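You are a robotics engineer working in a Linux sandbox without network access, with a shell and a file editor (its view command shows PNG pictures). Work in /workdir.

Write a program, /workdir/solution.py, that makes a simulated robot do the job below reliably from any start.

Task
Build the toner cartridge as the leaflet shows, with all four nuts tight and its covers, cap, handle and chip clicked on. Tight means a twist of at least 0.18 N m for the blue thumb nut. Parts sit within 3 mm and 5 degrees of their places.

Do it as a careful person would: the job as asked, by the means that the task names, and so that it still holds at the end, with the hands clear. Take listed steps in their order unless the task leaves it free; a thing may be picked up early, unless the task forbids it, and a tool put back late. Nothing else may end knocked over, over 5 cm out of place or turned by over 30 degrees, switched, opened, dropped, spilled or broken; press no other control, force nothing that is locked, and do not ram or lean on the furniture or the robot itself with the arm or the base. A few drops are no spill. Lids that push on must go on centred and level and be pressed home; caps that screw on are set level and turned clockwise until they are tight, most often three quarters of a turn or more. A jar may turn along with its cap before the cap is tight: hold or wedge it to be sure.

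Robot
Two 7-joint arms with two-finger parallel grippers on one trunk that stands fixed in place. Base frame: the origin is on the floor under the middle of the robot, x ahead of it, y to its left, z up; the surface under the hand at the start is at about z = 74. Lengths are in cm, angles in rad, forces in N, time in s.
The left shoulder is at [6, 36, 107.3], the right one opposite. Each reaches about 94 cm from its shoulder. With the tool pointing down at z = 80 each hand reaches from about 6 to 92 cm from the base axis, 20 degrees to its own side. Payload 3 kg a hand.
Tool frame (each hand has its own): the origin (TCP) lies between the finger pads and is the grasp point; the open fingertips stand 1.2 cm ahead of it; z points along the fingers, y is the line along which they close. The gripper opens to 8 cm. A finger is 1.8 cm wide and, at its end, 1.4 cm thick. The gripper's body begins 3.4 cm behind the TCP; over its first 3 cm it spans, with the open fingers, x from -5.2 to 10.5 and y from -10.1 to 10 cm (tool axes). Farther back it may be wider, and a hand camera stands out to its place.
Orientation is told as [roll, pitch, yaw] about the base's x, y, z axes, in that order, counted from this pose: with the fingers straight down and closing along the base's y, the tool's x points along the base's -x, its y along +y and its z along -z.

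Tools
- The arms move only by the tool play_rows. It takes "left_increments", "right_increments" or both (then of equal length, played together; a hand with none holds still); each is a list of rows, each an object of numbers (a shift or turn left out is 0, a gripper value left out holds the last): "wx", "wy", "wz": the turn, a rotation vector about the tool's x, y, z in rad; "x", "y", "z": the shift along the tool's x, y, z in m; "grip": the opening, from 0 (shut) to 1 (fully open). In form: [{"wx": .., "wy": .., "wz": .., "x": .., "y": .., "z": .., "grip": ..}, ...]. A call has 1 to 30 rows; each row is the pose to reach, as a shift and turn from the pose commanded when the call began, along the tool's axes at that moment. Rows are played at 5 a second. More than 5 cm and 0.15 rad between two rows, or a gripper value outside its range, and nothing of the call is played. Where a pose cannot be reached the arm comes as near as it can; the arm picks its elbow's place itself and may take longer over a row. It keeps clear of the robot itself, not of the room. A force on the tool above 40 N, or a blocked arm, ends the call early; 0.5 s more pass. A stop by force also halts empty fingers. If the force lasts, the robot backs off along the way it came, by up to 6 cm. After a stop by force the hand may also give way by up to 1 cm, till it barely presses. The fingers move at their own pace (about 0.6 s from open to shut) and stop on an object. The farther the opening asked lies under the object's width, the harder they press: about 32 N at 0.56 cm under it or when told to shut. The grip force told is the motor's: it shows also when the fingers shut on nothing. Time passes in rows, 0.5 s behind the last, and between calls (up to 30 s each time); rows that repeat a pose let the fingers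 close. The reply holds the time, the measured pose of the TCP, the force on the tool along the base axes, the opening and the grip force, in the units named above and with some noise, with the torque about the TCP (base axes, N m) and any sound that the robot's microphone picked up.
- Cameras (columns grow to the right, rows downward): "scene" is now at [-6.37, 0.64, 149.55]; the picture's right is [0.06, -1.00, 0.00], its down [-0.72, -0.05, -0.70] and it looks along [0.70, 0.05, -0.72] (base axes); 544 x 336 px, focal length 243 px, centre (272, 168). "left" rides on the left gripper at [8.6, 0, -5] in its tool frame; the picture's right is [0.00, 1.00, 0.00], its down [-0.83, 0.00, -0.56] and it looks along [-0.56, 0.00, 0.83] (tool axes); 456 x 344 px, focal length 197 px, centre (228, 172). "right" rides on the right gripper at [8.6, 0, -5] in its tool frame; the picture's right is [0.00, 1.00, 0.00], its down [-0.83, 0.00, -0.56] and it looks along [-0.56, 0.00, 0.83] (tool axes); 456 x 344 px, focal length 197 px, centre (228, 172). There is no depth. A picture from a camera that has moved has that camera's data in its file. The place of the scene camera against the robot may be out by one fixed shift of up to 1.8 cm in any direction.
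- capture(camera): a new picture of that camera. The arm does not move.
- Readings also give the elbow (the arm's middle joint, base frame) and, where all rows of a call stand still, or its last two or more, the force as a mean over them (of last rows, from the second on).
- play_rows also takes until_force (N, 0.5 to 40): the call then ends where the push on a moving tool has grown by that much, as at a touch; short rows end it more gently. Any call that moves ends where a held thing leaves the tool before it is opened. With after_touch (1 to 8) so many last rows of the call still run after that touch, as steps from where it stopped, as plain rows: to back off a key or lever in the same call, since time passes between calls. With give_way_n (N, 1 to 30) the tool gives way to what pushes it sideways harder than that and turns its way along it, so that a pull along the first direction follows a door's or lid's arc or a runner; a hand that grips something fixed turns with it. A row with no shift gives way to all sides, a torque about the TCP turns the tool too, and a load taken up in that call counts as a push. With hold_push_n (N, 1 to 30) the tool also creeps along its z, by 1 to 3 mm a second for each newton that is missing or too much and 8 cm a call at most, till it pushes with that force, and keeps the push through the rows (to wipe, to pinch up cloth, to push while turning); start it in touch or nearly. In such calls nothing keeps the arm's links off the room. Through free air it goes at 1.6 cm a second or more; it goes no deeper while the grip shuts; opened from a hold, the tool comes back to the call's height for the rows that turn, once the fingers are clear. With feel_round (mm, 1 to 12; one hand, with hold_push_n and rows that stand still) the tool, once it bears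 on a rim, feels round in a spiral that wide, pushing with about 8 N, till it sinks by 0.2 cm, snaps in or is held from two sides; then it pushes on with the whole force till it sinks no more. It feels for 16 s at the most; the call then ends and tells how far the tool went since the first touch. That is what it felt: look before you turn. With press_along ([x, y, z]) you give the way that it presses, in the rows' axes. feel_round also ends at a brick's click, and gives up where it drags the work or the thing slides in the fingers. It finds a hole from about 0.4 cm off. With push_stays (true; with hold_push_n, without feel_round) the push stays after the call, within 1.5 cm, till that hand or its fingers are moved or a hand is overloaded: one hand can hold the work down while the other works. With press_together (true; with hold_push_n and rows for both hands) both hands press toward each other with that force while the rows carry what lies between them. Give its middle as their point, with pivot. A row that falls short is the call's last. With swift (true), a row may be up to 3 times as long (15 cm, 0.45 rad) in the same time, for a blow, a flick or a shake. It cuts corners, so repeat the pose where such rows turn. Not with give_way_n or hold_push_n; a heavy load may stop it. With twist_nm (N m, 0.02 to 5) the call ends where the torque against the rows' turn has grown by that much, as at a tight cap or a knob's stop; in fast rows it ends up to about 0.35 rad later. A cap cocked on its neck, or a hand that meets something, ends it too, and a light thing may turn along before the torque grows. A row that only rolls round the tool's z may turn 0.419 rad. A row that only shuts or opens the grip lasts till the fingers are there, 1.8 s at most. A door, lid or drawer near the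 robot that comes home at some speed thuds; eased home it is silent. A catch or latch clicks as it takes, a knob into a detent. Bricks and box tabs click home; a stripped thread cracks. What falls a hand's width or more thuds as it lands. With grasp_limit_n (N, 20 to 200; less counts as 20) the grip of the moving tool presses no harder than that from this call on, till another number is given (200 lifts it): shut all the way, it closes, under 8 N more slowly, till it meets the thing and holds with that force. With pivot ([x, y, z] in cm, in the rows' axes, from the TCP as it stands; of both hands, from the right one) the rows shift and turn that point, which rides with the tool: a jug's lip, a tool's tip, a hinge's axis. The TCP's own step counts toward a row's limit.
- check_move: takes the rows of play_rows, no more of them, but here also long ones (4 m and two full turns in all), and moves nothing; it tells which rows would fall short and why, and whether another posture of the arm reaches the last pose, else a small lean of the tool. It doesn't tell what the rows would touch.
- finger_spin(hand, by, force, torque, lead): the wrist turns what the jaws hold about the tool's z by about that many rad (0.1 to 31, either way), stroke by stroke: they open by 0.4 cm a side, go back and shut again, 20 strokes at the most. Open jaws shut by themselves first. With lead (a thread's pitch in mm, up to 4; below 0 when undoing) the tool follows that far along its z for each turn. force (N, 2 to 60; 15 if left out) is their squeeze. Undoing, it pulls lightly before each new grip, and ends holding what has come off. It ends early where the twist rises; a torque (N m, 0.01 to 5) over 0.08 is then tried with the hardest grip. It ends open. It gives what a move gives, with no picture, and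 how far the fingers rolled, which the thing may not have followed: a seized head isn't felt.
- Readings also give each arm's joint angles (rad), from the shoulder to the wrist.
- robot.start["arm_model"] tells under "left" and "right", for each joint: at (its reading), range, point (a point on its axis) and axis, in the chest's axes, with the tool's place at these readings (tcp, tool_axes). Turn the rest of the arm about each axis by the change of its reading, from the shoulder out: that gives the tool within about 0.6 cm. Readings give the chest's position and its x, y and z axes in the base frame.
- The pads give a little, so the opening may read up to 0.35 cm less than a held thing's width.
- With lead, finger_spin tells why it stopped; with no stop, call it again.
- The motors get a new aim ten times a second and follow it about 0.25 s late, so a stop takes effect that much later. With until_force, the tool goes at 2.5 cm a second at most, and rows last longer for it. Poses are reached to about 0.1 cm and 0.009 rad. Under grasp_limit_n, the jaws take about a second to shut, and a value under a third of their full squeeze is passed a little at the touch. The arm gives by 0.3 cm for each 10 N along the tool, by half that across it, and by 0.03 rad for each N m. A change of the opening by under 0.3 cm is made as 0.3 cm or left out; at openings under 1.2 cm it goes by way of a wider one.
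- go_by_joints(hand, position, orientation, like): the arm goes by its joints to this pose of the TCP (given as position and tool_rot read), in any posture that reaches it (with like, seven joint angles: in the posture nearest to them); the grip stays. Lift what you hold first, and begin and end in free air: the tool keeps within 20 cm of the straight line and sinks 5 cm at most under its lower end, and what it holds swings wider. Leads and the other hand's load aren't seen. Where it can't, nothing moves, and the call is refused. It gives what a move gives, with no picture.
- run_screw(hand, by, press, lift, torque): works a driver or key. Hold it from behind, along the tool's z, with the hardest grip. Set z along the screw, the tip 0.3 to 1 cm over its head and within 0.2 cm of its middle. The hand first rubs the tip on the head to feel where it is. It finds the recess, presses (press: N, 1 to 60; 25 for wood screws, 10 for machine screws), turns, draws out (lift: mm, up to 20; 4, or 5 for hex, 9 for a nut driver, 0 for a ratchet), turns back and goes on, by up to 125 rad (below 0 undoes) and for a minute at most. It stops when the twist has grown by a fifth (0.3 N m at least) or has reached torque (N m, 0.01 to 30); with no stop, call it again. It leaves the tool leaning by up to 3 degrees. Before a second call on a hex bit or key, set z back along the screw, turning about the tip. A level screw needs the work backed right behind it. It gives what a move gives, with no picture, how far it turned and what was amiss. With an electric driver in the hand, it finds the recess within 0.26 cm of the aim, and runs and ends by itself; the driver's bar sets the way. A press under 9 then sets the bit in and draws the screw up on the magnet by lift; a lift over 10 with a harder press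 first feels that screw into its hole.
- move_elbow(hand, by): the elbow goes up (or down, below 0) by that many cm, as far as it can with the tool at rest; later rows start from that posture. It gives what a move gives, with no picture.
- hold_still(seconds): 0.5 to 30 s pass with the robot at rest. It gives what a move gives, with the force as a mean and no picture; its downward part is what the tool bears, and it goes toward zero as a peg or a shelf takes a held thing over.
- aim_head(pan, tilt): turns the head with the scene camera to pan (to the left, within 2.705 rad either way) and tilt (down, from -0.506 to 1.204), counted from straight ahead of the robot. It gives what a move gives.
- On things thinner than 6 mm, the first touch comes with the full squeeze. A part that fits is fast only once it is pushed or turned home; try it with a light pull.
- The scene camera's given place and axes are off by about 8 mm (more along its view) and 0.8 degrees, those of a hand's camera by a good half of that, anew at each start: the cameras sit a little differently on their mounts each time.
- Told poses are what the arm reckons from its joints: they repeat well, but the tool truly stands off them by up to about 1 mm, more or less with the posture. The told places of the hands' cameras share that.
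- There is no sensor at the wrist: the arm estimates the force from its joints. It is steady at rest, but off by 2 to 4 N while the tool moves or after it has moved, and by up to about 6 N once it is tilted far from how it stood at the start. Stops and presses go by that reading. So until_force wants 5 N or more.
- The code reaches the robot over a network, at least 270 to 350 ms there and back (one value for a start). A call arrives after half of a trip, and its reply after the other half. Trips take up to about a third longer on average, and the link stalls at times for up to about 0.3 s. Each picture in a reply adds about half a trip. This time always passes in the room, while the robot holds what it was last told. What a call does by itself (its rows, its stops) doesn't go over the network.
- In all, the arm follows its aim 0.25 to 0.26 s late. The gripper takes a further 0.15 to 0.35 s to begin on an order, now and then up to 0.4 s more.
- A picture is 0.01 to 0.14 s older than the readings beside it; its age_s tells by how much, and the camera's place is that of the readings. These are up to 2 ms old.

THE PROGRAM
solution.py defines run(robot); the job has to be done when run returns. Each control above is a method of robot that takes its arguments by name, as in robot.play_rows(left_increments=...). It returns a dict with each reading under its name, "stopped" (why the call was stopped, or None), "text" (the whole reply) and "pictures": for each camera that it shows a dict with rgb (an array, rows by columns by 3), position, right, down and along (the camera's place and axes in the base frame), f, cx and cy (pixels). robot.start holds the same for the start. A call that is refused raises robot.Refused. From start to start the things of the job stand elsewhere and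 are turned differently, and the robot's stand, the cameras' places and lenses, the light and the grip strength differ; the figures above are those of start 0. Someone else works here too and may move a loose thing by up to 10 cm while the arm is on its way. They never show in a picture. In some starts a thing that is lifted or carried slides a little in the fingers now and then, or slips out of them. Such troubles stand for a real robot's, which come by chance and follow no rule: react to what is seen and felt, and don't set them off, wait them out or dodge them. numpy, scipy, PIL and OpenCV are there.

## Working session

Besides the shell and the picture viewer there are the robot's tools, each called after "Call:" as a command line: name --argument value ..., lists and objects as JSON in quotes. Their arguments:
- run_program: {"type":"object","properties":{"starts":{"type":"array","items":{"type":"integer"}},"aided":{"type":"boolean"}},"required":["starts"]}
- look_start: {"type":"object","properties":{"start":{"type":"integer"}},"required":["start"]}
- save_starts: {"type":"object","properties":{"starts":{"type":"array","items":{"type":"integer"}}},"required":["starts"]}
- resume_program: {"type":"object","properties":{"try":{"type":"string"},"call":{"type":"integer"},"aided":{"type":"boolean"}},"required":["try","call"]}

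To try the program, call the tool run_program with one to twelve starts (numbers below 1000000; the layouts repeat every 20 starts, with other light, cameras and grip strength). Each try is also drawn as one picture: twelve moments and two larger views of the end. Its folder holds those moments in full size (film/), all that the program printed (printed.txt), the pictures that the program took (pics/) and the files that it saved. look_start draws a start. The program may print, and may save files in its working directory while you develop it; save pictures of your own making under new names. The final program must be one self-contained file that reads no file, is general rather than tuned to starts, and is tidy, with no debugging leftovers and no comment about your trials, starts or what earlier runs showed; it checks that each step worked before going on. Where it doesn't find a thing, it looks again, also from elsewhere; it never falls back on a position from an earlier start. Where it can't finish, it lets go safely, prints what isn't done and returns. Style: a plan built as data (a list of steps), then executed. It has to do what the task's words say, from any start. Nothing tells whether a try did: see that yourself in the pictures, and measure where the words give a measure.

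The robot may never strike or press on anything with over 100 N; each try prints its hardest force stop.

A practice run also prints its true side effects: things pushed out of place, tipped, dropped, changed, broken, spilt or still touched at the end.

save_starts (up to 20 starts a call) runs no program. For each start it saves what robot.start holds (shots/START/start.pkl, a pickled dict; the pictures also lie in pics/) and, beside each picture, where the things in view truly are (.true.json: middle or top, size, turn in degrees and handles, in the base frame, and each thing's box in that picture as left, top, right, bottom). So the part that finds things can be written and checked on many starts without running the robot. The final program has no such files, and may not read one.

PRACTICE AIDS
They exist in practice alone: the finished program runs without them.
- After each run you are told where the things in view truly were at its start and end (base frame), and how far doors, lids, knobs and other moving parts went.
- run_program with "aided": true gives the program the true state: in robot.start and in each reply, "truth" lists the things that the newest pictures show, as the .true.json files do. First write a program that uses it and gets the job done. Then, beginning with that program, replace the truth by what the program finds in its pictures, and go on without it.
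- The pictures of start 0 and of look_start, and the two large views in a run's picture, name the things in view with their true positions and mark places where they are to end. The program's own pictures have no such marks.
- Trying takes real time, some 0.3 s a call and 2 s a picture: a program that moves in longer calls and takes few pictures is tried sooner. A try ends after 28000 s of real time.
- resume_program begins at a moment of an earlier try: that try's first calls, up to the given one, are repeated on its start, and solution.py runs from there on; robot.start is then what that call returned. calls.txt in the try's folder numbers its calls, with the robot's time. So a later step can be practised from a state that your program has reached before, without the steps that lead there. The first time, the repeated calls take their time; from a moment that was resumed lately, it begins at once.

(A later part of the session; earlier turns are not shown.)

```bash
cd /workdir && cat src/10_geometry* src/20_shapes* src/30_fit*
```

```text
"""Builds the toner cartridge of the leaflet with two arms.

Every thing is known by its shape and colours and is found in the pictures of the hand cameras.
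PLAN, at the end, lists the steps. Lengths are in cm, angles in rad; a pose is a 4 x 4 matrix.
"""
import contextlib
import functools
import itertools
import math
from dataclasses import dataclass

import cv2
import numpy as np
from scipy import ndimage
from scipy.spatial import cKDTree
from scipy.spatial.transform import Rotation

# ---------------------------------------------------------------- poses

X, Y, Z = np.eye(3)
HALF = math.pi / 2
RANDOM = np.random.default_rng(0)


def unit(v):
    return v / np.maximum(np.linalg.norm(v, axis=-1, keepdims=True), 1e-9)


def wrap(angle):
    return (angle + math.pi) % (2 * math.pi) - math.pi


def pose(at=(0, 0, 0), turn=np.eye(3)):
    """One pose, or many if given many places or turns."""
    at, turn = np.asarray(at, float), np.asarray(turn, float)
    out = np.tile(np.eye(4), np.broadcast_shapes(at.shape[:-1], turn.shape[:-2]) + (1, 1))
    out[..., :3, 3], out[..., :3, :3] = at, turn
    return out


def shift(x=0.0, y=0.0, z=0.0):
    return pose((x, y, z))


def spin(vector):
    return pose(turn=Rotation.from_rotvec(vector).as_matrix())


def flat(x, y, z, yaw=0.0):
    return shift(x, y, z) @ spin(Z * yaw)


def inverse(frame):
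    return np.linalg.inv(frame)


def apply(frame, points):
    return np.asarray(points, float) @ frame[:3, :3].T + frame[:3, 3]


def apply_each(frames, points):
    """The same points in each of many frames."""
    return points @ frames[:, :3, :3].transpose(0, 2, 1) + frames[:, None, :3, 3]


def twist(frame):
    """Shift and rotation vector of a pose."""
    return np.r_[frame[:3, 3], Rotation.from_matrix(frame[:3, :3]).as_rotvec()]


def untwist(six):
    return pose(six[..., :3]) @ spin(six[..., 3:])


def heading(frame):
    return math.atan2(frame[1, 0], frame[0, 0])


def turn_between(a, b):
    """The shortest turn that takes direction a to direction b."""
    return spin(unit(np.cross(a, b)) * math.acos(np.clip(np.dot(a, b), -1, 1)))


def slant(frame):
    """Angle between a pose's z and the vertical."""
    return np.arccos(np.clip(frame[..., 2, 2], -1, 1))


def apart(a, b):
    """Distance and angle between two poses."""
    trace = (a[..., :3, :3] * b[..., :3, :3]).sum((-2, -1))
    return np.linalg.norm(a[..., :3, 3] - b[..., :3, 3], axis=-1), np.arccos(np.clip((trace - 1) / 2, -1, 1))


def alike(a, b, distance, angle):
    gap, turn = apart(a, b)
    return (gap < distance) & (turn < angle)


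def spaced(low, high, step):
    count = max(1, int(round((high - low) / step)))
    return low + (np.arange(count) + 0.5) * (high - low) / count


def grid(*axes):
    return np.stack(np.meshgrid(*axes, indexing="ij"), -1).reshape(-1, len(axes))


def some(count, total):
    """So many indices, spread evenly over a total."""
    return np.linspace(0, total - 1, count).round().astype(int)


# ---------------------------------------------------------------- shapes

# Each paint: two tints (log red / green, log blue / green) between which it lies, how far it
# strays from them, and the range of its log brightness.
PALETTE = {
    "slate": ((-0.07, 0.045), (-0.05, 0.025), 0.025, 3.9, 5.3),
    "black": ((0.01, -0.01), (0.13, -0.17), 0.032, 0.0, 4.5),
    "grey": ((0.0, 0.0), (0.02, -0.02), 0.02, 4.15, 5.0),
    "white": ((0.025, -0.04), (0.055, -0.11), 0.028, 4.6, 6.0),
    "cream": ((0.05, -0.11), (0.085, -0.17), 0.025, 4.3, 5.6),
    "brown": ((0.25, -0.38), (0.36, -0.56), 0.04, 4.0, 5.1),
    "yellow": ((0.1, -0.45), (0.16, -0.95), 0.05, 4.0, 5.5),
    "teal": ((-0.3, -0.04), (-0.9, -0.08), 0.05, 3.5, 5.2),
    "orange": ((0.45, -0.42), (0.66, -0.95), 0.06, 3.8, 5.4),
    "blue": ((-0.22, 0.25), (-0.5, 0.5), 0.05, 3.4, 5.3),
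    "red": ((0.55, -0.08), (1.1, -0.18), 0.08, 3.3, 5.2),
    "green": ((-0.25, -0.38), (-0.46, -0.72), 0.06, 3.5, 5.3),
    "circuit": ((-0.25, -0.2), (0.15, -0.6), 0.1, 2.5, 4.8),
}
PAINTS = list(PALETTE)
DIRECTIONS = np.array([(math.sqrt(1 - z * z) * math.cos(2.4 * i), math.sqrt(1 - z * z) * math.sin(2.4 * i), z)
                       for i, z in enumerate(spaced(-1, 1, 2 / 64))])


class Shape:
    """A thing made of boxes and rods along its axes.

    lines holds the edges that show in pictures (point, direction); skin holds points of its
    surface (point, index of the paint there).
    """

    def __init__(self, paint="black", step=0.5):
        self.paint, self.step = paint, step
        self.boxes, self.rods = np.zeros((0, 2, 3)), []
        self.lines, self.skin = np.zeros((0, 6)), np.zeros((0, 4))
        self.sketches = {}

    def line(self, a, b):
        way = unit(np.subtract(b, a, dtype=float))
        points = a + np.outer(spaced(0, math.dist(a, b), self.step), way)
        self.lines = np.r_[self.lines, np.c_[points, np.tile(way, (len(points), 1))]]
        return self

    def loop(self, xs, ys, zs):
        """The edges of a rectangle: one of the three is a number, the others are ranges."""
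        corners = grid(*[np.atleast_1d(v) for v in (xs, ys, zs)])
        for a, b in ((0, 1), (1, 3), (3, 2), (2, 0)):
            self.line(corners[a], corners[b])
        return self

    def circle(self, centre, axis, radius):
        along, u, v = np.roll(np.eye(3), -axis, 0)
        angles = spaced(0, 2 * math.pi, min(self.step / radius, 0.5))[:, None]
        out = u * np.cos(angles) + v * np.sin(angles)
        return np.c_[centre + radius * out, np.cross(along, out)]

    def ring(self, centre, axis, radius):
        self.lines = np.r_[self.lines, self.circle(centre, axis, radius)]
        return self

    def coat(self, points, paint):
        self.skin = np.r_[self.skin, np.c_[points, np.full(len(points), PAINTS.index(paint or self.paint))]]

    def label(self, xs, ys, zs, paint):
        """A rectangle of another paint on one of the faces."""
        low, high = np.array([(np.min(v), np.max(v)) for v in (xs, ys, zs)]).T
        under = ((self.skin[:, :3] > low - 0.05) & (self.skin[:, :3] < high + 0.05)).all(1)
        self.skin[under, 3] = PAINTS.index(paint)
        return self.loop(xs, ys, zs)

    def box(self, xs, ys, zs, edges="all", paint=None):
        spans = xs, ys, zs = sorted(xs), sorted(ys), sorted(zs)
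        self.boxes = np.r_[self.boxes, np.array(spans, float).T[None]]
        for face in range(3):
            self.coat(grid(*[span if i == face else spaced(*span, self.step) for i, span in enumerate(spans)]), paint)
        if edges:
            self.loop(xs, ys, zs[1])
        if edges == "all":
            self.loop(xs, ys, zs[0])
            for x, y in itertools.product(xs, ys):
                self.line((x, y, zs[0]), (x, y, zs[1]))
        return self

    def rod(self, centre, axis, span, radius, rims=(0, 1), outlined=True, paint=None):
        centre, along = np.array(centre, float), np.eye(3)[axis]
        self.rods.append((centre, axis, sorted(span), radius, outlined))
        hoops = [(station, radius) for station in spaced(*sorted(span), self.step)]
        for station, size in hoops + list(itertools.product(span, spaced(0, radius, self.step))):
            self.coat(self.circle(centre + along * station, axis, size)[:, :3], paint)
        for end in rims:
            self.ring(centre + along * span[end], axis, radius)
        return self

    def add(self, other, frame):
        """Joins another shape to this one; the frame turns it by quarter turns about z only."""
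        turn = frame[:3, :3].round()
        self.boxes = np.r_[self.boxes, np.sort(apply(frame, other.boxes), axis=1)]
        for centre, axis, span, radius, outlined in other.rods:
            along = turn[:, axis]
            self.rods.append((apply(frame, centre), int(np.abs(along).argmax()),
                              sorted(np.multiply(span, along.sum())), radius, outlined))
        self.lines = np.r_[self.lines, np.c_[apply(frame, other.lines[:, :3]), other.lines[:, 3:] @ turn.T]]
        self.skin = np.r_[self.skin, np.c_[apply(frame, other.skin[:, :3]), other.skin[:, 3]]]
        return self

    def edges(self, eye):
        """Edge points and their directions, with the outlines of the rods as seen from eye."""
        lines = [self.lines]
        for centre, axis, span, radius, outlined in self.rods:
            along = np.eye(3)[axis]
            out = (eye - centre) * (1 - along)
            near = min(radius / max(np.linalg.norm(out), 1e-6), 1.0)
            stations = centre + np.outer(spaced(*span, self.step), along)
            for side in (-1, 1) if outlined else ():
                rim = near * unit(out) + side * math.sqrt(1 - near ** 2) * np.cross(along, unit(out))
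                lines.append(np.c_[stations + radius * rim, np.tile(along, (len(stations), 1))])
        return np.hsplit(np.concatenate(lines), 2)

    def hides(self, eye, points, grow=-0.03):
        """Which of the points lie behind this shape as seen from eye."""
        rays = points - eye
        rays = np.where(np.abs(rays) < 1e-9, 1e-9, rays)
        a = (self.boxes[:, 0] - grow - eye).T[..., None] / rays.T[:, None]
        b = (self.boxes[:, 1] + grow - eye).T[..., None] / rays.T[:, None]
        enter, leave = np.minimum(a, b).max(0), np.maximum(a, b).min(0)
        hidden = ((enter < leave) & (enter < 1) & (leave > 0)).any(0)
        for centre, axis, span, radius, _ in self.rods:
            across = 1 - np.eye(3)[axis]
            start, way = (eye - centre) * across, rays * across
            square = (way ** 2).sum(1) + 1e-12
            middle = -(way @ start) / square
            half = np.sqrt(np.maximum(middle ** 2 - (start @ start - (radius + grow) ** 2) / square, 0))
            ends = (centre[axis] + np.array([[span[0] - grow], [span[1] + grow]]) - eye[axis]) / rays[:, axis]
            enter, leave = np.maximum(middle - half, ends.min(0)), np.minimum(middle + half, ends.max(0))
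            hidden |= (enter < leave) & (enter < 1) & (leave > 0)
        return hidden

    def distance(self, points):
        """How far each point is from this shape; below zero inside it."""
        middles, halves = self.boxes.mean(1), (self.boxes[:, 1] - self.boxes[:, 0]) / 2
        gaps = [np.abs(points.T[:, None] - middles.T[..., None]) - halves.T[..., None]]
        for centre, axis, span, radius, _ in self.rods:
            offset = np.roll((points - centre).T, -axis, 0)
            axial = np.abs(offset[0] - (span[0] + span[1]) / 2) - (span[1] - span[0]) / 2
            gaps.append(np.array([np.hypot(offset[1], offset[2]) - radius, axial, np.minimum(axial, 0)])[:, None])
        gaps = np.concatenate(gaps, 1)
        return (np.sqrt((np.maximum(gaps, 0) ** 2).sum(0)) + np.minimum(gaps.max(0), 0)).min(0)

    def corners(self):
        """The corners of its boxes and points on the rims of its rods."""
        rims = [self.circle(centre + np.eye(3)[axis] * end, axis, radius)[:, :3]
                for centre, axis, span, radius, _ in self.rods for end in span]
        return np.concatenate([grid(*box.T) for box in self.boxes] + rims)

    def middle(self):
        return (self.corners.min(0) + self.corners.max(0)) / 2

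    def radius(self):
        return float(np.linalg.norm(np.ptp(self.corners, axis=0))) / 2

    def lowest(self, frames):
        """The height of its lowest point, at one pose or at many."""
        return (frames[..., 2, :3] @ self.corners.T).min(-1) + frames[..., 2, 3]

    def sketch(self, direction, count=64):
        """The shape as seen from one of DIRECTIONS.

        Gives points on its skin with their paints, points on its edges with their directions, and
        points just outside its outline.
        """
        if direction not in self.sketches:
            view = DIRECTIONS[direction]
            eye = self.middle + 60 * view
            skin = self.skin[RANDOM.permutation(len(self.skin))[:12 * count]]
            skin = skin[~self.hides(eye, skin[:, :3])]
            around = 0.4 * self.step * unit(np.cross(view, DIRECTIONS[some(6, 64)] + 0.01))
            inner = np.all([self.hides(eye, eye + 2 * (skin[:, :3] + off - eye), 0) for off in around], axis=0)
            skin = skin[inner] if inner.sum() > 8 else skin
            points, ways = self.edges(eye)
            shown = ~self.hides(eye, points) & (np.abs(ways @ view) < 0.95)
            points, ways = points[shown], ways[shown]
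            rarity = (np.abs(ways @ ways[some(40, len(ways))].T) > 0.9).sum(1).clip(2) ** -0.6
            drawn = np.searchsorted(np.cumsum(rarity), spaced(0, rarity.sum(), rarity.sum() / (3 * count)))
            points, ways = points[drawn], ways[drawn]
            across = unit(np.cross(ways, view)) * min(1.2 * self.step, 0.6)
            halo = np.r_[points + across, points - across]
            halo = halo[~self.hides(eye, eye + 2 * (halo - eye), 0.5 * min(self.step, 0.5))]
            edges = some(count, len(points))
            self.sketches[direction] = np.c_[skin[some(count, len(skin))], points[edges], ways[edges],
                                             halo[some(count, len(halo))]].astype(np.float32)
        return self.sketches[direction]


# ---------------------------------------------------------------- the things

TABLE, TABLE_EDGE, PLATE, RAIL, TIP = 74.0, 46.0, 0.58, 1.5, 1.22
WALL, END_WALL = 3.6, 3.8
STUD_X, PIN_X, HOPPER_X = -2.34, 7.05, -5.27
SLOTS = {"auger": (-5.245, 1.6), "supply": (-0.437, 1.67), "developer": (1.463, 2.06),
         "drum": (3.815, 1.9), "charge": (5.765, 2.46)}


def housing_shape():
    """x points to the rear, y to the left; the origin is under the middle of the box."""
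    shape = Shape().box((-7.84, 7.84), (-14, 14), (0.06, 0.3), edges=None).loop((-7.84, 7.84), (-14, 14), 0.06)
    for xs in ((-7.84, -7.27), (-3.23, -1.49), (6.88, 7.84)):
        shape.box(xs, (-12.6, 12.6), (0, WALL - 0.03), edges="top")
    cuts = [-7.84] + [x + side for x, _ in SLOTS.values() for side in (-0.345, 0.345)] + [7.84]
    for side in (-1, 1):
        ys = (side * 12.6, side * 14)
        for front, rear in zip(cuts[::2], cuts[1::2]):
            shape.box((front, rear), ys, (0, END_WALL - 0.2), edges=None)
            shape.box((front + 0.185 * (front > -7), rear - 0.185 * (rear < 7)), ys, (3.5, END_WALL), edges="top")
        for x in cuts:
            shape.line((x, ys[1], 0 if abs(x) > 7 else 2.4), (x, ys[1], END_WALL - 0.2))
        for x, bottom in SLOTS.values():
            shape.box((x - 0.345, x + 0.345), ys, (0, bottom), edges=None)
        shape.box((2.3, 2.9), (side * 12.15, side * 12.6), (0, WALL), edges=None)
        for x, y, top, radius in ((STUD_X, 6.2, 5.45, 0.3), (STUD_X, 13.3, 5.9, 0.3),
                                  (PIN_X, 13.3, 4.65, 0.25), (7.3, 9, 4.0, 0.25)):
            shape.rod((x, side * y, 0), 2, (WALL, top), radius, (), False, "white" if top > 5 else None)
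    shape.box((-9.43, -7.84), (7.85, 11.2), (0.06, 1.53)).box((-8.9, -8.56), (8.84, 10.22), (1.53, 2.3), edges=None)
< truncated lines 339-368 >
...), (0, 0.16), edges="top", paint="brown")
    return shape.ring((-6.2, 0, 0.58), 2, 0.335).ring((6.2, 0, 0.58), 2, 0.335)


def guard_shape():
    shape = Shape("orange", 0.4).box((-12.2, 12.2), (-2.64, 2.64), (0, 0.26), edges="top")
    shape.box((-2.97, 2.97), (-0.3, 0.2), (0.26, 1.95))
    return shape.ring((-9, 2.09, 0.26), 2, 0.29).ring((9, 2.09, 0.26), 2, 0.29)


def nut_shape():
    shape = Shape("blue", 0.2).rod((0, 0, 0), 2, (0.5, 1.5), 1.3).rod((0, 0, 0), 2, (0, 0.5), 0.7, rims=(0,))
    return shape.ring((0, 0, 1.5), 2, 0.31).ring((0, 0, 0), 2, 0.31)


def cap_shape():
    return Shape("red", 0.2).rod((0, 0, 0), 2, (0, 1.42), 1.29).ring((0, 0, 0), 2, 0.95)


def chip_shape():
    shape = Shape("cream", 0.2).box((-1.29, 1.29), (-0.56, 0.56), (0, 1.48))
    return shape.label((-1.2, 1.2), (-0.47, 0.47), 1.48, "circuit")


def handle_shape():
    shape = Shape("green", 0.3).box((-3.55, 3.55), (-0.74, 0.74), (2.05, 2.75))
    for side in (-1, 1):
        shape.box((side * 2.4, side * 3.58), (-0.78, 0.78), (0, 2.05))
    return shape


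def mat_shape():
    return Shape("slate", 0.7).box((-5.47, 5.47), (-14, 14), (0.03, PLATE))


def tray_shape():
    """Its short rails carry the bearing bars."""
    shape = Shape("slate", 0.8).box((-15.97, 15.97), (-13.46, 13.46), (0.03, PLATE))
    for x in (-7, 7):
        shape.box((x - 0.38, x + 0.38), (-12.95, 12.95), (PLATE, RAIL), edges="top")
    for x in (-12.5, -3.5, 3.5, 12.5):
        shape.box((x - 0.38, x + 0.38), (-12.35, -9.2), (PLATE, RAIL), edges="top")
    return shape


def rack_shape():
    shape = Shape("slate", 0.8).box((-15.96, 15.96), (-13.42, 13.42), (0.03, PLATE))
    for x in (-13.2, 13.2):
        shape.box((x - 0.4, x + 0.4), (-12.8, 12.8), (PLATE, 2.9), edges="top")
    return shape


def leaflet_shape():
    """A board wider than the leaflet, to keep clear of."""
    return Shape("white", 2.0).box((0, 0.6), (-32, 32), (0, 30), edges=None)


def pads_shape(opening):
    """The edges of the finger pads that show clearly in their own hand's camera, in the tool frame."""
    shape = Shape(step=0.1)
    for side in (-1, 1):
        outer = side * (opening / 2 + 0.932)
        shape.line((0.87, outer, -0.2), (0.87, outer, 0.88))
        shape.line((0.87, outer - side * 0.08, 1.01), (0.87, outer - side * 0.68, 1.01))
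        shape.line((-0.63, outer - side * 0.28, -0.61), (-0.63, outer - side * 0.88, -0.61))
    return shape


@functools.lru_cache(maxsize=None)
def hand_shape(opening, whole=True):
    """A hand with its camera and wrist, or only what that camera sees of it, in the tool frame."""
    shape = Shape("black", 1.0).box((-2.1, 2.1), (-10.3, 10.3), (-5.5, -3.3))
    for side in (-1, 1):
        inner = side * opening / 2
        shape.box((-0.9, 0.9), (inner, inner + side * 1.4), (-0.6, TIP), edges=None)
        shape.box((-1.0, 1.0), (inner + side * 0.8, inner + side * 2.0), (-1.4, -0.6), edges=None)
        shape.box((-1.1, 1.1), (inner + side * 0.8, inner + side * 2.6), (-3.6, -1.4), edges=None)
    if whole:
        shape.box((-2.1, 2.1), (-10.3, 10.3), (-10.5, -5.5)).box((-5.35, 0), (-1.8, 1.8), (-8.5, -4.45))
        shape.box((2, 11.15), (-1.5, 1.5), (-8.5, -4.75)).rod((0, 0, 0), 2, (-26, -10.5), 5.2, rims=())
    return shape


# ---------------------------------------------------------------- fitting shapes to pictures

def tints(rgb):
    """log red / green, log blue / green and log brightness of each pixel."""
    logs = np.log(cv2.GaussianBlur(np.asarray(rgb, np.float32), (0, 0), 0.7) + 8)
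    return np.stack([logs[..., 0] - logs[..., 1], logs[..., 2] - logs[..., 1], logs.mean(-1)], -1)


def colour_cast(rgb):
    """How far a camera's colours are off, judged by the slate-blue plates beside the wooden table."""
    slate, wood = np.array([-0.06, 0.038, 4.77]), np.array([0.18, -0.28])
    values = tints(rgb).reshape(-1, 3)
    values = values[values[:, 2] > 4.2]
    counts = np.histogram2d(values[:, 0], values[:, 1], 160, [(-0.8, 0.8)] * 2)[0]
    casts = grid(*[np.arange(-0.22, 0.225, 0.01)] * 2)
    support = [ndimage.gaussian_filter(counts, blur)[tuple(((casts + tint + 0.8) * 100).astype(int).T)]
               for tint, blur in ((slate[:2], 1.5), (wood, 4))]
    plates = np.linalg.norm(values[:, :2] - slate[:2] - casts[np.argmax(support[0] * support[1])], axis=1) < 0.04
    return np.median(values[plates], axis=0) - slate if plates.any() else np.zeros(3)


class Picture:
    """A picture, the pose of its camera (right, down, along), and the hands (shape, pose) in front of it."""

    def __init__(self, data, camera, cast, hands):
        self.camera, self.cast, self.hands = camera, cast, hands
        self.focal, self.middle = data["f"], np.array([data["cx"], data["cy"]])
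        self.rgb = np.asarray(data["rgb"], np.float32)
        self.size = np.array(self.rgb.shape[1::-1])
        self.maps = {}

    @property
    def eye(self):
        return self.camera[:3, 3]

    def project(self, points):
        local = (points - self.eye) @ self.camera[:3, :3]
        return self.middle + self.focal * local[..., :2] / np.maximum(local[..., 2:], 1e-3)

    def inside(self, pixels, border=3):
        return ((pixels > border) & (pixels < self.size - border)).all(-1)

    def shows(self, points, others=()):
        """Which points are in the picture and not behind a hand or another body."""
        shown = self.inside(self.project(points))
        for shape, frame in self.hands + list(others):
            back = inverse(frame)
            shown[shown] = ~shape.hides(apply(back, self.eye), apply(back, points[shown]), 0.08)
        return shown

    def sample(self, pixels, image=None):
        """Values of the picture, or of an image of its size, at these pixels."""
        image = self.rgb if image is None else image
        spots = pixels.reshape(-1, 2).astype(np.float32) - 0.5
        padded = np.resize(spots, (-(-max(len(spots), 1) // 512) * 512, 2)).reshape(-1, 512, 2)
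        values = cv2.remap(image, padded, None, cv2.INTER_LINEAR, borderMode=cv2.BORDER_REPLICATE)
        return values.reshape((-1,) + image.shape[2:])[:len(spots)].reshape(pixels.shape[:-1] + image.shape[2:])

    def evidence(self, blur):
        """For each pixel, spread by blur: how like each paint it is, the doubled angle of the edge
        there (two values), and whether it is free of the hands."""
        if not self.maps:
            tint = tints(self.rgb) - np.float32(self.cast)
            maps = []
            for a, b, stray, darkest, lightest in PALETTE.values():
                way, off = np.float32(b) - np.float32(a), tint[..., :2] - np.float32(a)
                off -= np.clip(off @ way / (way @ way), 0, 1)[..., None] * way
                shade = np.maximum(np.maximum(darkest - tint[..., 2], tint[..., 2] - lightest), 0)
                maps.append(1 / (1 + ((off ** 2).sum(-1) / (1.5 * stray) ** 2 + (shade / 0.15) ** 2) ** 2))
            smooth = cv2.GaussianBlur(np.sqrt(self.rgb + 10), (0, 0), 0.8)
            gx, gy = (cv2.Sobel(smooth, cv2.CV_32F, *order) / 8 for order in ((1, 0), (0, 1)))
            xx, yy, xy = (gx * gx).sum(2), (gy * gy).sum(2), (gx * gy).sum(2)
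            maps += [(xx - yy) / (xx + yy + 0.15), 2 * xy / (xx + yy + 0.15)]
            self.maps[0] = np.stack(maps, -1).astype(np.float32)
        if blur not in self.maps:
            free = np.zeros(self.rgb.shape[:2], np.float32)
            free[2:-2, 2:-2] = 1
            for shape, frame in self.hands:
                for box in shape.boxes:
                    corners = apply(frame, grid(*box.T))
                    if ((corners - self.eye) @ self.camera[:3, 2] > 1).all():
                        cv2.fillConvexPoly(free, cv2.convexHull(self.project(corners).astype(np.int32)), 0)
            spread = cv2.GaussianBlur(self.maps[0], (0, 0), blur)
            spread[..., -2:] *= math.hypot(1, blur / 1.5)
            self.maps[blur] = np.dstack([spread, free])
        return self.maps[blur]

    def rate(self, shape, frames, blur=0.7, skip=1):
        """How well the shape at each of the poses explains the picture, and how much of it is in view."""
        maps = self.evidence(blur).reshape(-1, len(PAINTS) + 3)
        local = (inverse(self.camera) @ frames).astype(np.float32)
        turns, places = local[:, :3, :3].transpose(0, 2, 1), local[:, None, :3, 3]
        eyes = -(turns @ places.transpose(0, 2, 1))[..., 0] - shape.middle
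        used, index = np.unique((eyes @ DIRECTIONS.T).argmax(1), return_inverse=True)
        sketch = np.array([shape.sketch(direction)[::skip] for direction in used])[index]

        def spots(points):
            seen = points @ turns + places
            flat_part = seen[..., :2] / np.maximum(seen[..., 2:], 1)
            pixels = np.clip(flat_part * self.focal + np.float32(self.middle), 0, self.size - 1).astype(int)
            return pixels[..., 1] * self.size[0] + pixels[..., 0], flat_part

        (skin, _), (edge, rays), (halo, _) = spots(sketch[..., :3]), spots(sketch[..., 4:7]), spots(sketch[..., 10:])
        ways = sketch[..., 7:10] @ turns
        dx, dy = np.moveaxis(unit(ways[..., :2] - rays * ways[..., 2:]), -1, 0)
        along_edge = np.maximum(maps[edge, -3] * (dy * dy - dx * dx) - maps[edge, -2] * 2 * dx * dy, -0.2)
        merit = ((maps[skin, sketch[..., 3].astype(int)] - 0.3) * maps[skin, -1]
                 + (0.1 - 0.6 * maps[halo, PAINTS.index(shape.paint)]) * maps[halo, -1]
                 + (along_edge - 0.2) * maps[edge, -1])
        return merit.mean(1), maps[skin, -1].mean(1)

    def edges_of(self, shape, frame, others=()):
        """The edge points of a body that should show, their pixels and the normals there."""
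        eye = apply(inverse(frame), self.eye)
        points, tangents = shape.edges(eye)
        keep = self.inside(self.project(apply(frame, points)))
        keep[keep] = ~shape.hides(eye, points[keep])
        keep[keep] = self.shows(apply(frame, points[keep]), others)
        return self.traced(apply(frame, points[keep]), tangents[keep] @ frame[:3, :3].T)

    def traced(self, points, tangents):
        """The edge points that are not seen end on, their pixels and the normals there."""
        across = np.linalg.norm(np.cross(unit(points - self.eye), tangents), axis=1) > 0.25
        points, tangents = points[across], tangents[across]
        pixels = self.project(points)
        return points, pixels, unit(self.project(points + 0.01 * tangents) - pixels)[:, ::-1] * [1, -1]

    def nearest_edges(self, pixels, normals, reach):
        """For each pixel, how far along its normal the likeliest edge lies, and its strength."""
        steps = np.arange(-reach - 1.0, reach + 1.01, 0.5)
        spots = pixels[:, None] + normals[:, None] * steps[:, None]
        sideways = (normals[:, ::-1] * [1, -1])[:, None]
        profile = sum(self.sample(spots + sideways * side) for side in (-0.8, 0, 0.8)) / 3
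        slope = np.linalg.norm(ndimage.gaussian_filter1d(profile, 1.0, axis=1, order=1), axis=2) * 2
        left, centre, right = slope[:, :-2], slope[:, 1:-1], slope[:, 2:]
        peak = (centre > left) & (centre >= right) & (centre > 0.2 * slope.max(1, keepdims=True))
        merit = peak * np.sqrt(centre) * np.exp(-(steps[1:-1] / reach) ** 2)
        rows, best = np.arange(len(pixels)), merit.argmax(1)
        a, b, c = left[rows, best], centre[rows, best], right[rows, best]
        offset = steps[1:-1][best] + 0.25 * (a - c) / np.minimum(a - 2 * b + c, -1e-6)
        found = merit[rows, best] > 0
        return np.where(found, offset, reach), b * found


@dataclass(eq=False)
class Body:
    """A shape at a pose. play: how far a fit may shift and turn it along its own axes."""
    shape: Shape
    frame: np.ndarray
    play: tuple = (1e-4,) * 6
    name: str = ""
    match: float = 0.0
    rating: float = 0.0

    @property
    def centre(self):
        return apply(self.frame, self.shape.middle)

    @property
    def merit(self):
        return self.match + self.rating


def fit(pictures, bodies, others=(), reaches=(3, 2, 1.5, 1.5), camera_play=(1e-5,) * 6, marks=None):
    """Moves the bodies until their edges lie on those in the pictures.

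    Sets each body's match, the share of its edge points that lie on an edge. With some play the
    camera is corrected too, and that correction is returned; marks are edges fixed to its hand.
    """
    weights = 1 / np.concatenate([body.play for body in bodies] + [camera_play]) ** 2
    state = np.zeros(len(weights))
    frames, cameras = [body.frame for body in bodies], [picture.camera for picture in pictures]
    for reach in reaches:
        rows, errors, strengths, owners = [], [], [], []
        for picture, i in itertools.product(pictures, range(-1 if marks else 0, len(bodies))):
            if i < 0:
                frame = picture.hands[0][1]
                edges = picture.traced(apply(frame, marks.lines[:, :3]), marks.lines[:, 3:] @ frame[:3, :3].T)
            else:
                frame, rest = bodies[i].frame, [(b.shape, b.frame) for b in bodies if b is not bodies[i]]
                edges = picture.edges_of(bodies[i].shape, frame, rest + list(others))
            points, pixels, normals = edges
            error, strength = picture.nearest_edges(pixels, normals, reach)
            local = (points - picture.eye) @ picture.camera[:3, :3]
            pull = np.c_[normals, -(normals * local[:, :2]).sum(1) / local[:, 2]] * picture.focal / local[:, 2:]
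            row = np.zeros((len(points), len(state)))
            row[:, -6:] = -np.c_[pull, np.cross(local, pull)]
            if i >= 0:
                pull = pull @ picture.camera[:3, :3].T @ frame[:3, :3]
                row[:, 6 * i:6 * i + 6] = np.c_[pull, np.cross(apply(inverse(frame), points), pull)]
            rows.append(row)
            errors.append(error)
            strengths.append(strength)
            owners.append(np.full(len(points), i))
        rows, errors, strengths, owners = map(np.concatenate, (rows, errors, strengths, owners))
        trust = strengths ** 2 / (strengths ** 2 + 8.0 ** 2)
        step = np.zeros(len(state))
        for scale in (0.6, 0.4, 0.3, 0.3):
            weight = trust / (1 + ((errors - rows @ step) / (scale * reach)) ** 2) ** 2
            normal = rows.T @ (rows * weight[:, None]) + np.diag(weights)
            step = np.linalg.solve(normal, rows.T @ (weight * errors) - weights * state)
        state += step
        for i, body in enumerate(bodies):
            body.frame = frames[i] @ untwist(state[6 * i:6 * i + 6])
        for picture, camera in zip(pictures, cameras):
            picture.camera = camera @ untwist(state[-6:])
    on_edge = (strengths > 4) * np.exp(-((errors - rows @ step) / 0.9) ** 2)
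    for i, body in enumerate(bodies):
        body.match = float(on_edge[owners == i].sum() / max((owners == i).sum(), 12))
    return untwist(state[-6:])
```

```bash
cd /workdir && cat src/40_kinds* src/45_search*
```

```text
# ---------------------------------------------------------------- kinds of things, and how to hold them

DOWNWARD = pose(turn=np.diag([-1.0, 1.0, -1.0]))
ABOUT_FACE = spin(Z * math.pi)
UPRIGHT, ON_SIDE, OTHER_SIDE, UPSIDE_DOWN, ON_END = X * 0, X * HALF, X * -HALF, X * math.pi, Y * HALF


def tool_at(at, yaw=0.0, pitch=0.0):
    """A tool that points down; pitch lifts its camera."""
    return flat(*at, yaw) @ spin(Y * pitch) @ DOWNWARD


@dataclass(eq=False)
class Grip:
    """The tool's pose in a part's frame, how wide the part is there, and how poor a hold it is."""
    frame: np.ndarray
    width: float
    cost: float

    @property
    def to_take(self):
        return min(self.width + 1.4, 8.0)

    @property
    def to_leave(self):
        return max(self.width + 0.6, 1.5)


def from_above(x, y, tips, yaws, width, cost=0.0):
    """Grips on an upright part, with the fingertips down to the given height."""
    return [Grip(tool_at((x, y, tips + TIP * math.cos(pitch) + 0.9 * abs(math.sin(pitch))), yaw, pitch), width,
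                 cost + abs(pitch)) for yaw in yaws for pitch in np.arange(-4, 7) / 10]


def all_round(closing, width, across, heights, cost=0.0):
    """Grips from every side on a small part; the fingers close along its x or y on a face of the given extent."""
    spans = [[0], spaced(-across / 2, across / 2, 0.15)]
    face = grid(spans[closing], spans[1 - closing], spaced(*heights, 0.15))
    yaws = np.array([0, math.pi]) + (HALF if closing == 0 else 0)
    offsets = pose(grid([-0.7, -0.4, 0, 0.4, 0.7], [0], [0, -0.25, -0.5, -0.75, -1.0]))
    frames = np.concatenate([tool_at(face.mean(0), yaw, pitch) @ offsets
                             for yaw in yaws for pitch in np.arange(-24, 24) * math.pi / 24])
    on_pad = np.einsum("gij,pj->gpi", inverse(frames)[:, [0, 2]], np.c_[face, np.ones(len(face))])
    cover = (np.abs(on_pad - [0, 0.25]) < 0.85).all(2).mean(1)
    cover = cover / cover.max() - 0.3 * np.abs(on_pad[..., 0].mean(1))
    return [Grip(frame, width, cost + 1 - share) for frame, share in zip(frames, cover) if share > 0.2]


@dataclass(eq=False)
class Kind:
    """What is known of a kind of thing.

    level: how high above the table its lowest point is likely to be. rests: the turns in which it
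    may lie. round_axis: an axis about which it may turn unseen. twin: whether it is the same when
    turned end for end. holes: points on its top that tell its two ends apart. sway: the tilt from
    which it still falls back upright.
    """
    shape: Shape
    level: float
    grips: list = ()
    rests: tuple = (UPRIGHT,)
    round_axis: int = None
    twin: bool = True
    holes: tuple = ()
    sway: float = 0.4

    @property
    def small(self):
        return self.shape.radius < 5

    def lying(self, rest):
        """Its pose in one of its rests, with its middle over the origin and its lowest point there."""
        turned = spin(rest) @ shift(*-self.shape.middle)
        return shift(z=-self.shape.lowest(turned)) @ turned

    def at_rest(self, frame):
        """The pose, tipped into the nearest of its rests."""
        up, ups = frame[2, :3], spin(np.array(self.rests))[:, 2, :3]
        if self.round_axis is not None:
            along, parts = np.eye(3)[self.round_axis], ups[:, self.round_axis]
            ups = np.outer(parts, along) + np.outer(np.sqrt(1 - parts ** 2), unit(up * (1 - along)))
        middle = shift(*self.shape.middle)
        return frame @ middle @ turn_between(ups[(ups @ up).argmax()], up) @ inverse(middle)

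    def is_resting(self, frame):
        return bool(alike(frame, self.at_rest(frame), 1, 0.003))

    def play(self, shifts, turns):
        play = np.r_[np.ones(3) * shifts, np.ones(3) * turns]
        if self.round_axis is not None:
            play[3 + self.round_axis] = 1e-4
        return play

    def same_as(self, frame):
        """The poses that can't be told from this one."""
        if self.round_axis == 2:
            level = math.atan2(frame[2, 1], frame[2, 0]) + HALF
            return frame @ spin(np.outer(level + np.arange(24) * math.pi / 12, Z))
        frames = np.array([frame, frame @ ABOUT_FACE] if self.twin else [frame])
        if self.round_axis == 0:
            rolls = np.arange(-3, 4) / 10
            return np.concatenate([f @ spin(np.outer(rolls - math.atan2(f[2, 1], f[2, 2]), X)) for f in frames])
        return frames

    def off(self, frame, goal):
        """How far a thing is from a goal, and by what angle it is turned from it."""
        error = inverse(goal) @ frame
        distance = np.linalg.norm(apply(error, self.shape.middle) - self.shape.middle)
        if self.round_axis is None:
            return distance, apart(self.same_as(error), np.eye(4))[1].min()
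        along = error[self.round_axis, self.round_axis]
        return distance, math.acos(min(abs(along) if self.round_axis == 0 else along, 1))


def spare_grips(xs, tips, width):
    """Grips across a long part, for when the usual ones can't be had."""
    return [grip for x in xs for grip in from_above(x, 0, tips, [0], width, 1.5 + 0.1 * abs(x) + 0.5 * (x > 0))]


def roller_kind(paint, radius, core=None):
    grips = from_above(-4.4, 0, -0.45, [0], 2 * radius) + spare_grips((-9, -7, -2, 0, 4, 8), -0.45, 2 * radius)
    return Kind(roller_shape(paint, radius, core), 2.6 - (core or radius), grips, round_axis=0)


LENGTHWISE, CROSSWISE = (-HALF, HALF), (0, math.pi)
KINDS = {
    "mat": Kind(mat_shape(), 0.03),
    "rack": Kind(rack_shape(), 0.03),
    "tray": Kind(tray_shape(), 0.03),
    "housing": Kind(housing_shape(), 0.0, from_above(-7.55, 0, 2.2, LENGTHWISE, 0.57), twin=False),
    "auger": roller_kind("white", 1.05, 0.46),
    "supply": roller_kind("yellow", 0.8),
    "developer": roller_kind("black", 1.0),
    "charge": roller_kind("grey", 0.65),
    "drum": roller_kind("teal", 1.2),
    "bar": Kind(bar_shape(), RAIL, from_above(3.2, 0, 0.15, [0], 1.4) + from_above(0.8, 0, 0.15, CROSSWISE, 1.4, 0.4)
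                + spare_grips((-5.5, 5.2), 0.15, 1.4),
                twin=False, holes=((-2.65, 0, 0.79), (6.74, 0, 0.79))),
    "lid": Kind(lid_shape(), RAIL, from_above(0, 0, 0.92, LENGTHWISE, 6.4), twin=False),
    "metering": Kind(metering_shape(), RAIL, from_above(0, 0, 0.24, CROSSWISE, 1.4)
                     + spare_grips((-9.5, -3.5, 3.5, 9.5), 0.24, 1.4), twin=False),
    "guard": Kind(guard_shape(), RAIL,
                  from_above(0, -0.05, 0.45, LENGTHWISE, 5.94) + from_above(0, -0.05, 0.45, CROSSWISE, 0.5, 0.3),
                  twin=False, holes=((-9, 2.09, 0.26), (9, 2.09, 0.26))),
    "nut": Kind(nut_shape(), 0.4, all_round(0, 2.6, 0.9, (0.5, 1.5)),
                (UPRIGHT, X * 0.69, ON_SIDE, UPSIDE_DOWN), round_axis=2),
    "cap": Kind(cap_shape(), 0.4, all_round(0, 2.58, 0.9, (0, 1.42)),
                (UPRIGHT, X * 0.35, ON_SIDE, UPSIDE_DOWN), round_axis=2),
    "chip": Kind(chip_shape(), 0.4, all_round(0, 2.58, 1.12, (0, 1.48)) + all_round(1, 1.12, 2.58, (0, 1.48)),
                 (UPRIGHT, ON_SIDE, OTHER_SIDE, UPSIDE_DOWN, ON_END)),
    "handle": Kind(handle_shape(), 0.4, from_above(0, 0, 1.3, CROSSWISE, 1.48) + all_round(0, 7.16, 1.56, (0.6, 2.75)),
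                   (UPRIGHT, ON_SIDE, OTHER_SIDE, UPSIDE_DOWN), sway=0.2),
}


# ---------------------------------------------------------------- searching pictures for things

def guesses(pictures, kind, shape, spots, levels, vacant, count=40):
    """The likeliest poses of a thing that lies on one of the levels, over one of the spots (x, y)."""
    paint, radius = PAINTS.index(shape.paint), shape.radius
    own = shape.skin[shape.skin[:, 3] == paint, :3]
    anchor = np.r_[own[np.linalg.norm(own - shape.middle, axis=1).argmin()], 1]
    yaws = spaced(0, math.pi if kind.twin and len(kind.rests) == 1 else 2 * math.pi, np.clip(1.2 / radius, 0.1, 0.5))
    turned = np.concatenate([spin(np.outer(yaws, Z)) @ kind.lying(rest) for rest in kind.rests])
    turned[:, :2, 3] -= (turned @ anchor)[:, :2]
    blur, least = (10, 0.05) if shape.paint == "slate" else (1.2, 0.3)
    seeds = []
    for level in levels:
        points = np.c_[spots, np.full(len(spots), TABLE + level + (turned @ anchor)[:, 2].mean())]
        seen = np.array([p.sample(p.project(points), p.evidence(blur)[..., [paint, -1]]) for p in pictures])
        likely = (seen[..., 0] * seen[..., 1]).sum(0) >= least * seen[..., 1].sum(0)
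        likely &= seen[..., 1].any(0) | (radius > 12) & np.any([p.inside(p.project(points)) for p in pictures], 0)
        seeds += [(x, y, TABLE + level) for x, y in spots[likely]]
    if not seeds:
        return np.zeros((0, 4, 4))
    frames = (pose(RANDOM.permutation(seeds)[:30000 // len(turned)])[:, None] @ turned).reshape(-1, 4, 4)
    frames = frames[np.argsort(-sum(picture.rate(shape, frames, 2.5, skip=3)[0] for picture in pictures))[:3000]]
    cells = np.c_[frames[:, :2, 3] / min(radius, 2.5), 2 * frames[:, :3, 0], 1.4 * frames[:, :3, 2]].round()
    frames = frames[np.sort(np.unique(cells, axis=0, return_index=True)[1])]
    return frames[vacant(frames)][:count]


def rating(pictures, shape, frames, blur=0.7):
    """The mean rating of poses over the pictures, each counted by how much of the shape it shows."""
    merits, shares = np.array([picture.rate(shape, frames, blur) for picture in pictures]).transpose(1, 0, 2)
    return merits.sum(0) / np.maximum(shares.sum(0).max(), 1)


def improve(pictures, shape, frames, play, vacant=None, level=False, rounds=14):
    """Lets each guess wander, by ever smaller steps, to where it rates best; gives the best first.

    A level guess turns only about the vertical.
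    """
    centre = shift(*shape.middle)
    for i in range(rounds):
        if not len(frames):
            break
        scale, blur = 0.1 ** (i / rounds), (2.5, 1.2, 0.7)[3 * i // rounds]
        steps = RANDOM.normal(size=(len(frames), 32, 6)) * (RANDOM.random((len(frames), 32, 6)) < 0.45)
        steps[:, 0] = 0
        steps[..., 3:] = steps[..., 3:4] * frames[:, None, 2, :3] * play[3:].max() if level else steps[..., 3:] * play[3:]
        steps[..., :3] *= play[:3]
        tries = np.repeat(frames, 32, 0) @ centre @ untwist(steps.reshape(-1, 6) * scale) @ inverse(centre)
        merits = rating(pictures, shape, tries, blur).reshape(-1, 32)
        order = np.argsort(-merits.max(1))[:max(8, int(0.85 * len(frames)))]
        frames = tries.reshape(-1, 32, 4, 4)[order, merits.argmax(1)[order]]
        frames = frames[vacant(frames)] if vacant else frames
    return frames


def judged(pictures, shape, frame, play, others, level=False):
    """A Body fitted to the pictures from this pose, with its match and rating."""
    play = np.minimum(play, np.repeat((0.4, 0.15), 3))
    if level:
        play[3:] = np.maximum(play[3:] * np.abs(frame[2, :3]), 1e-4)
    body = Body(shape, frame, play)
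    fit(pictures, [body], others)
    body.rating = rating(pictures, shape, body.frame[None])[0]
    return body


def pick_out(pictures, shape, frames, play, others, vacant=None, level=False):
    """Improves guessed poses, and fits the best few that differ."""
    distinct = []
    for frame in improve(pictures, shape, frames, play, vacant, level):
        if len(distinct) < 4 and not any(alike(frame, other, 0.25, 0.08) for other in distinct):
            distinct.append(frame)
    return [judged(pictures, shape, frame, play, others, level) for frame in distinct]


def likeliest(pictures, kind, bodies, play, others):
    """The best of the bodies; one that lies in none of its rests has to be clearly better than one that does."""
    best = best_of(bodies)
    if best is None:
        return None
    resting = [body for body in bodies if kind.is_resting(body.frame)]
    if best not in resting:
        resting += pick_out(pictures, best.shape, np.array([kind.at_rest(best.frame)] * 8), play, others, level=True)
    return best_of(resting) if best_of(resting).merit + 0.1 > best.merit else best


def best_of(bodies):
    return max(filter(None, bodies), key=lambda body: body.merit, default=None)


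def right_way_round(pictures, kind, body, others):
    """The body, or the same turned end for end if that explains the pictures better."""
    middle = shift(*body.shape.middle)
    turned = body.frame @ middle @ ABOUT_FACE @ inverse(middle)
    level = kind.is_resting(body.frame)
    if kind.holes:
        if hole_shade(pictures, kind, turned) > hole_shade(pictures, kind, body.frame):
            return body
        return judged(pictures, body.shape, turned, body.play, others, level)
    return best_of([body] + pick_out(pictures, body.shape, np.array([turned] * 12), 2 * body.play, others, level=level))


def hole_shade(pictures, kind, frame):
    """How much lighter than their surroundings the places of a thing's holes are."""
    shade = 0.0
    for picture, hole in itertools.product(pictures, kind.holes):
        points = apply(frame, hole + np.outer([0, -0.55, 0.55], X))
        if picture.shows(points).all():
            light = np.log(picture.sample(picture.project(points)) + 8)[:, 0]
            shade += light[0] - light[1:].mean()
    return shade
```

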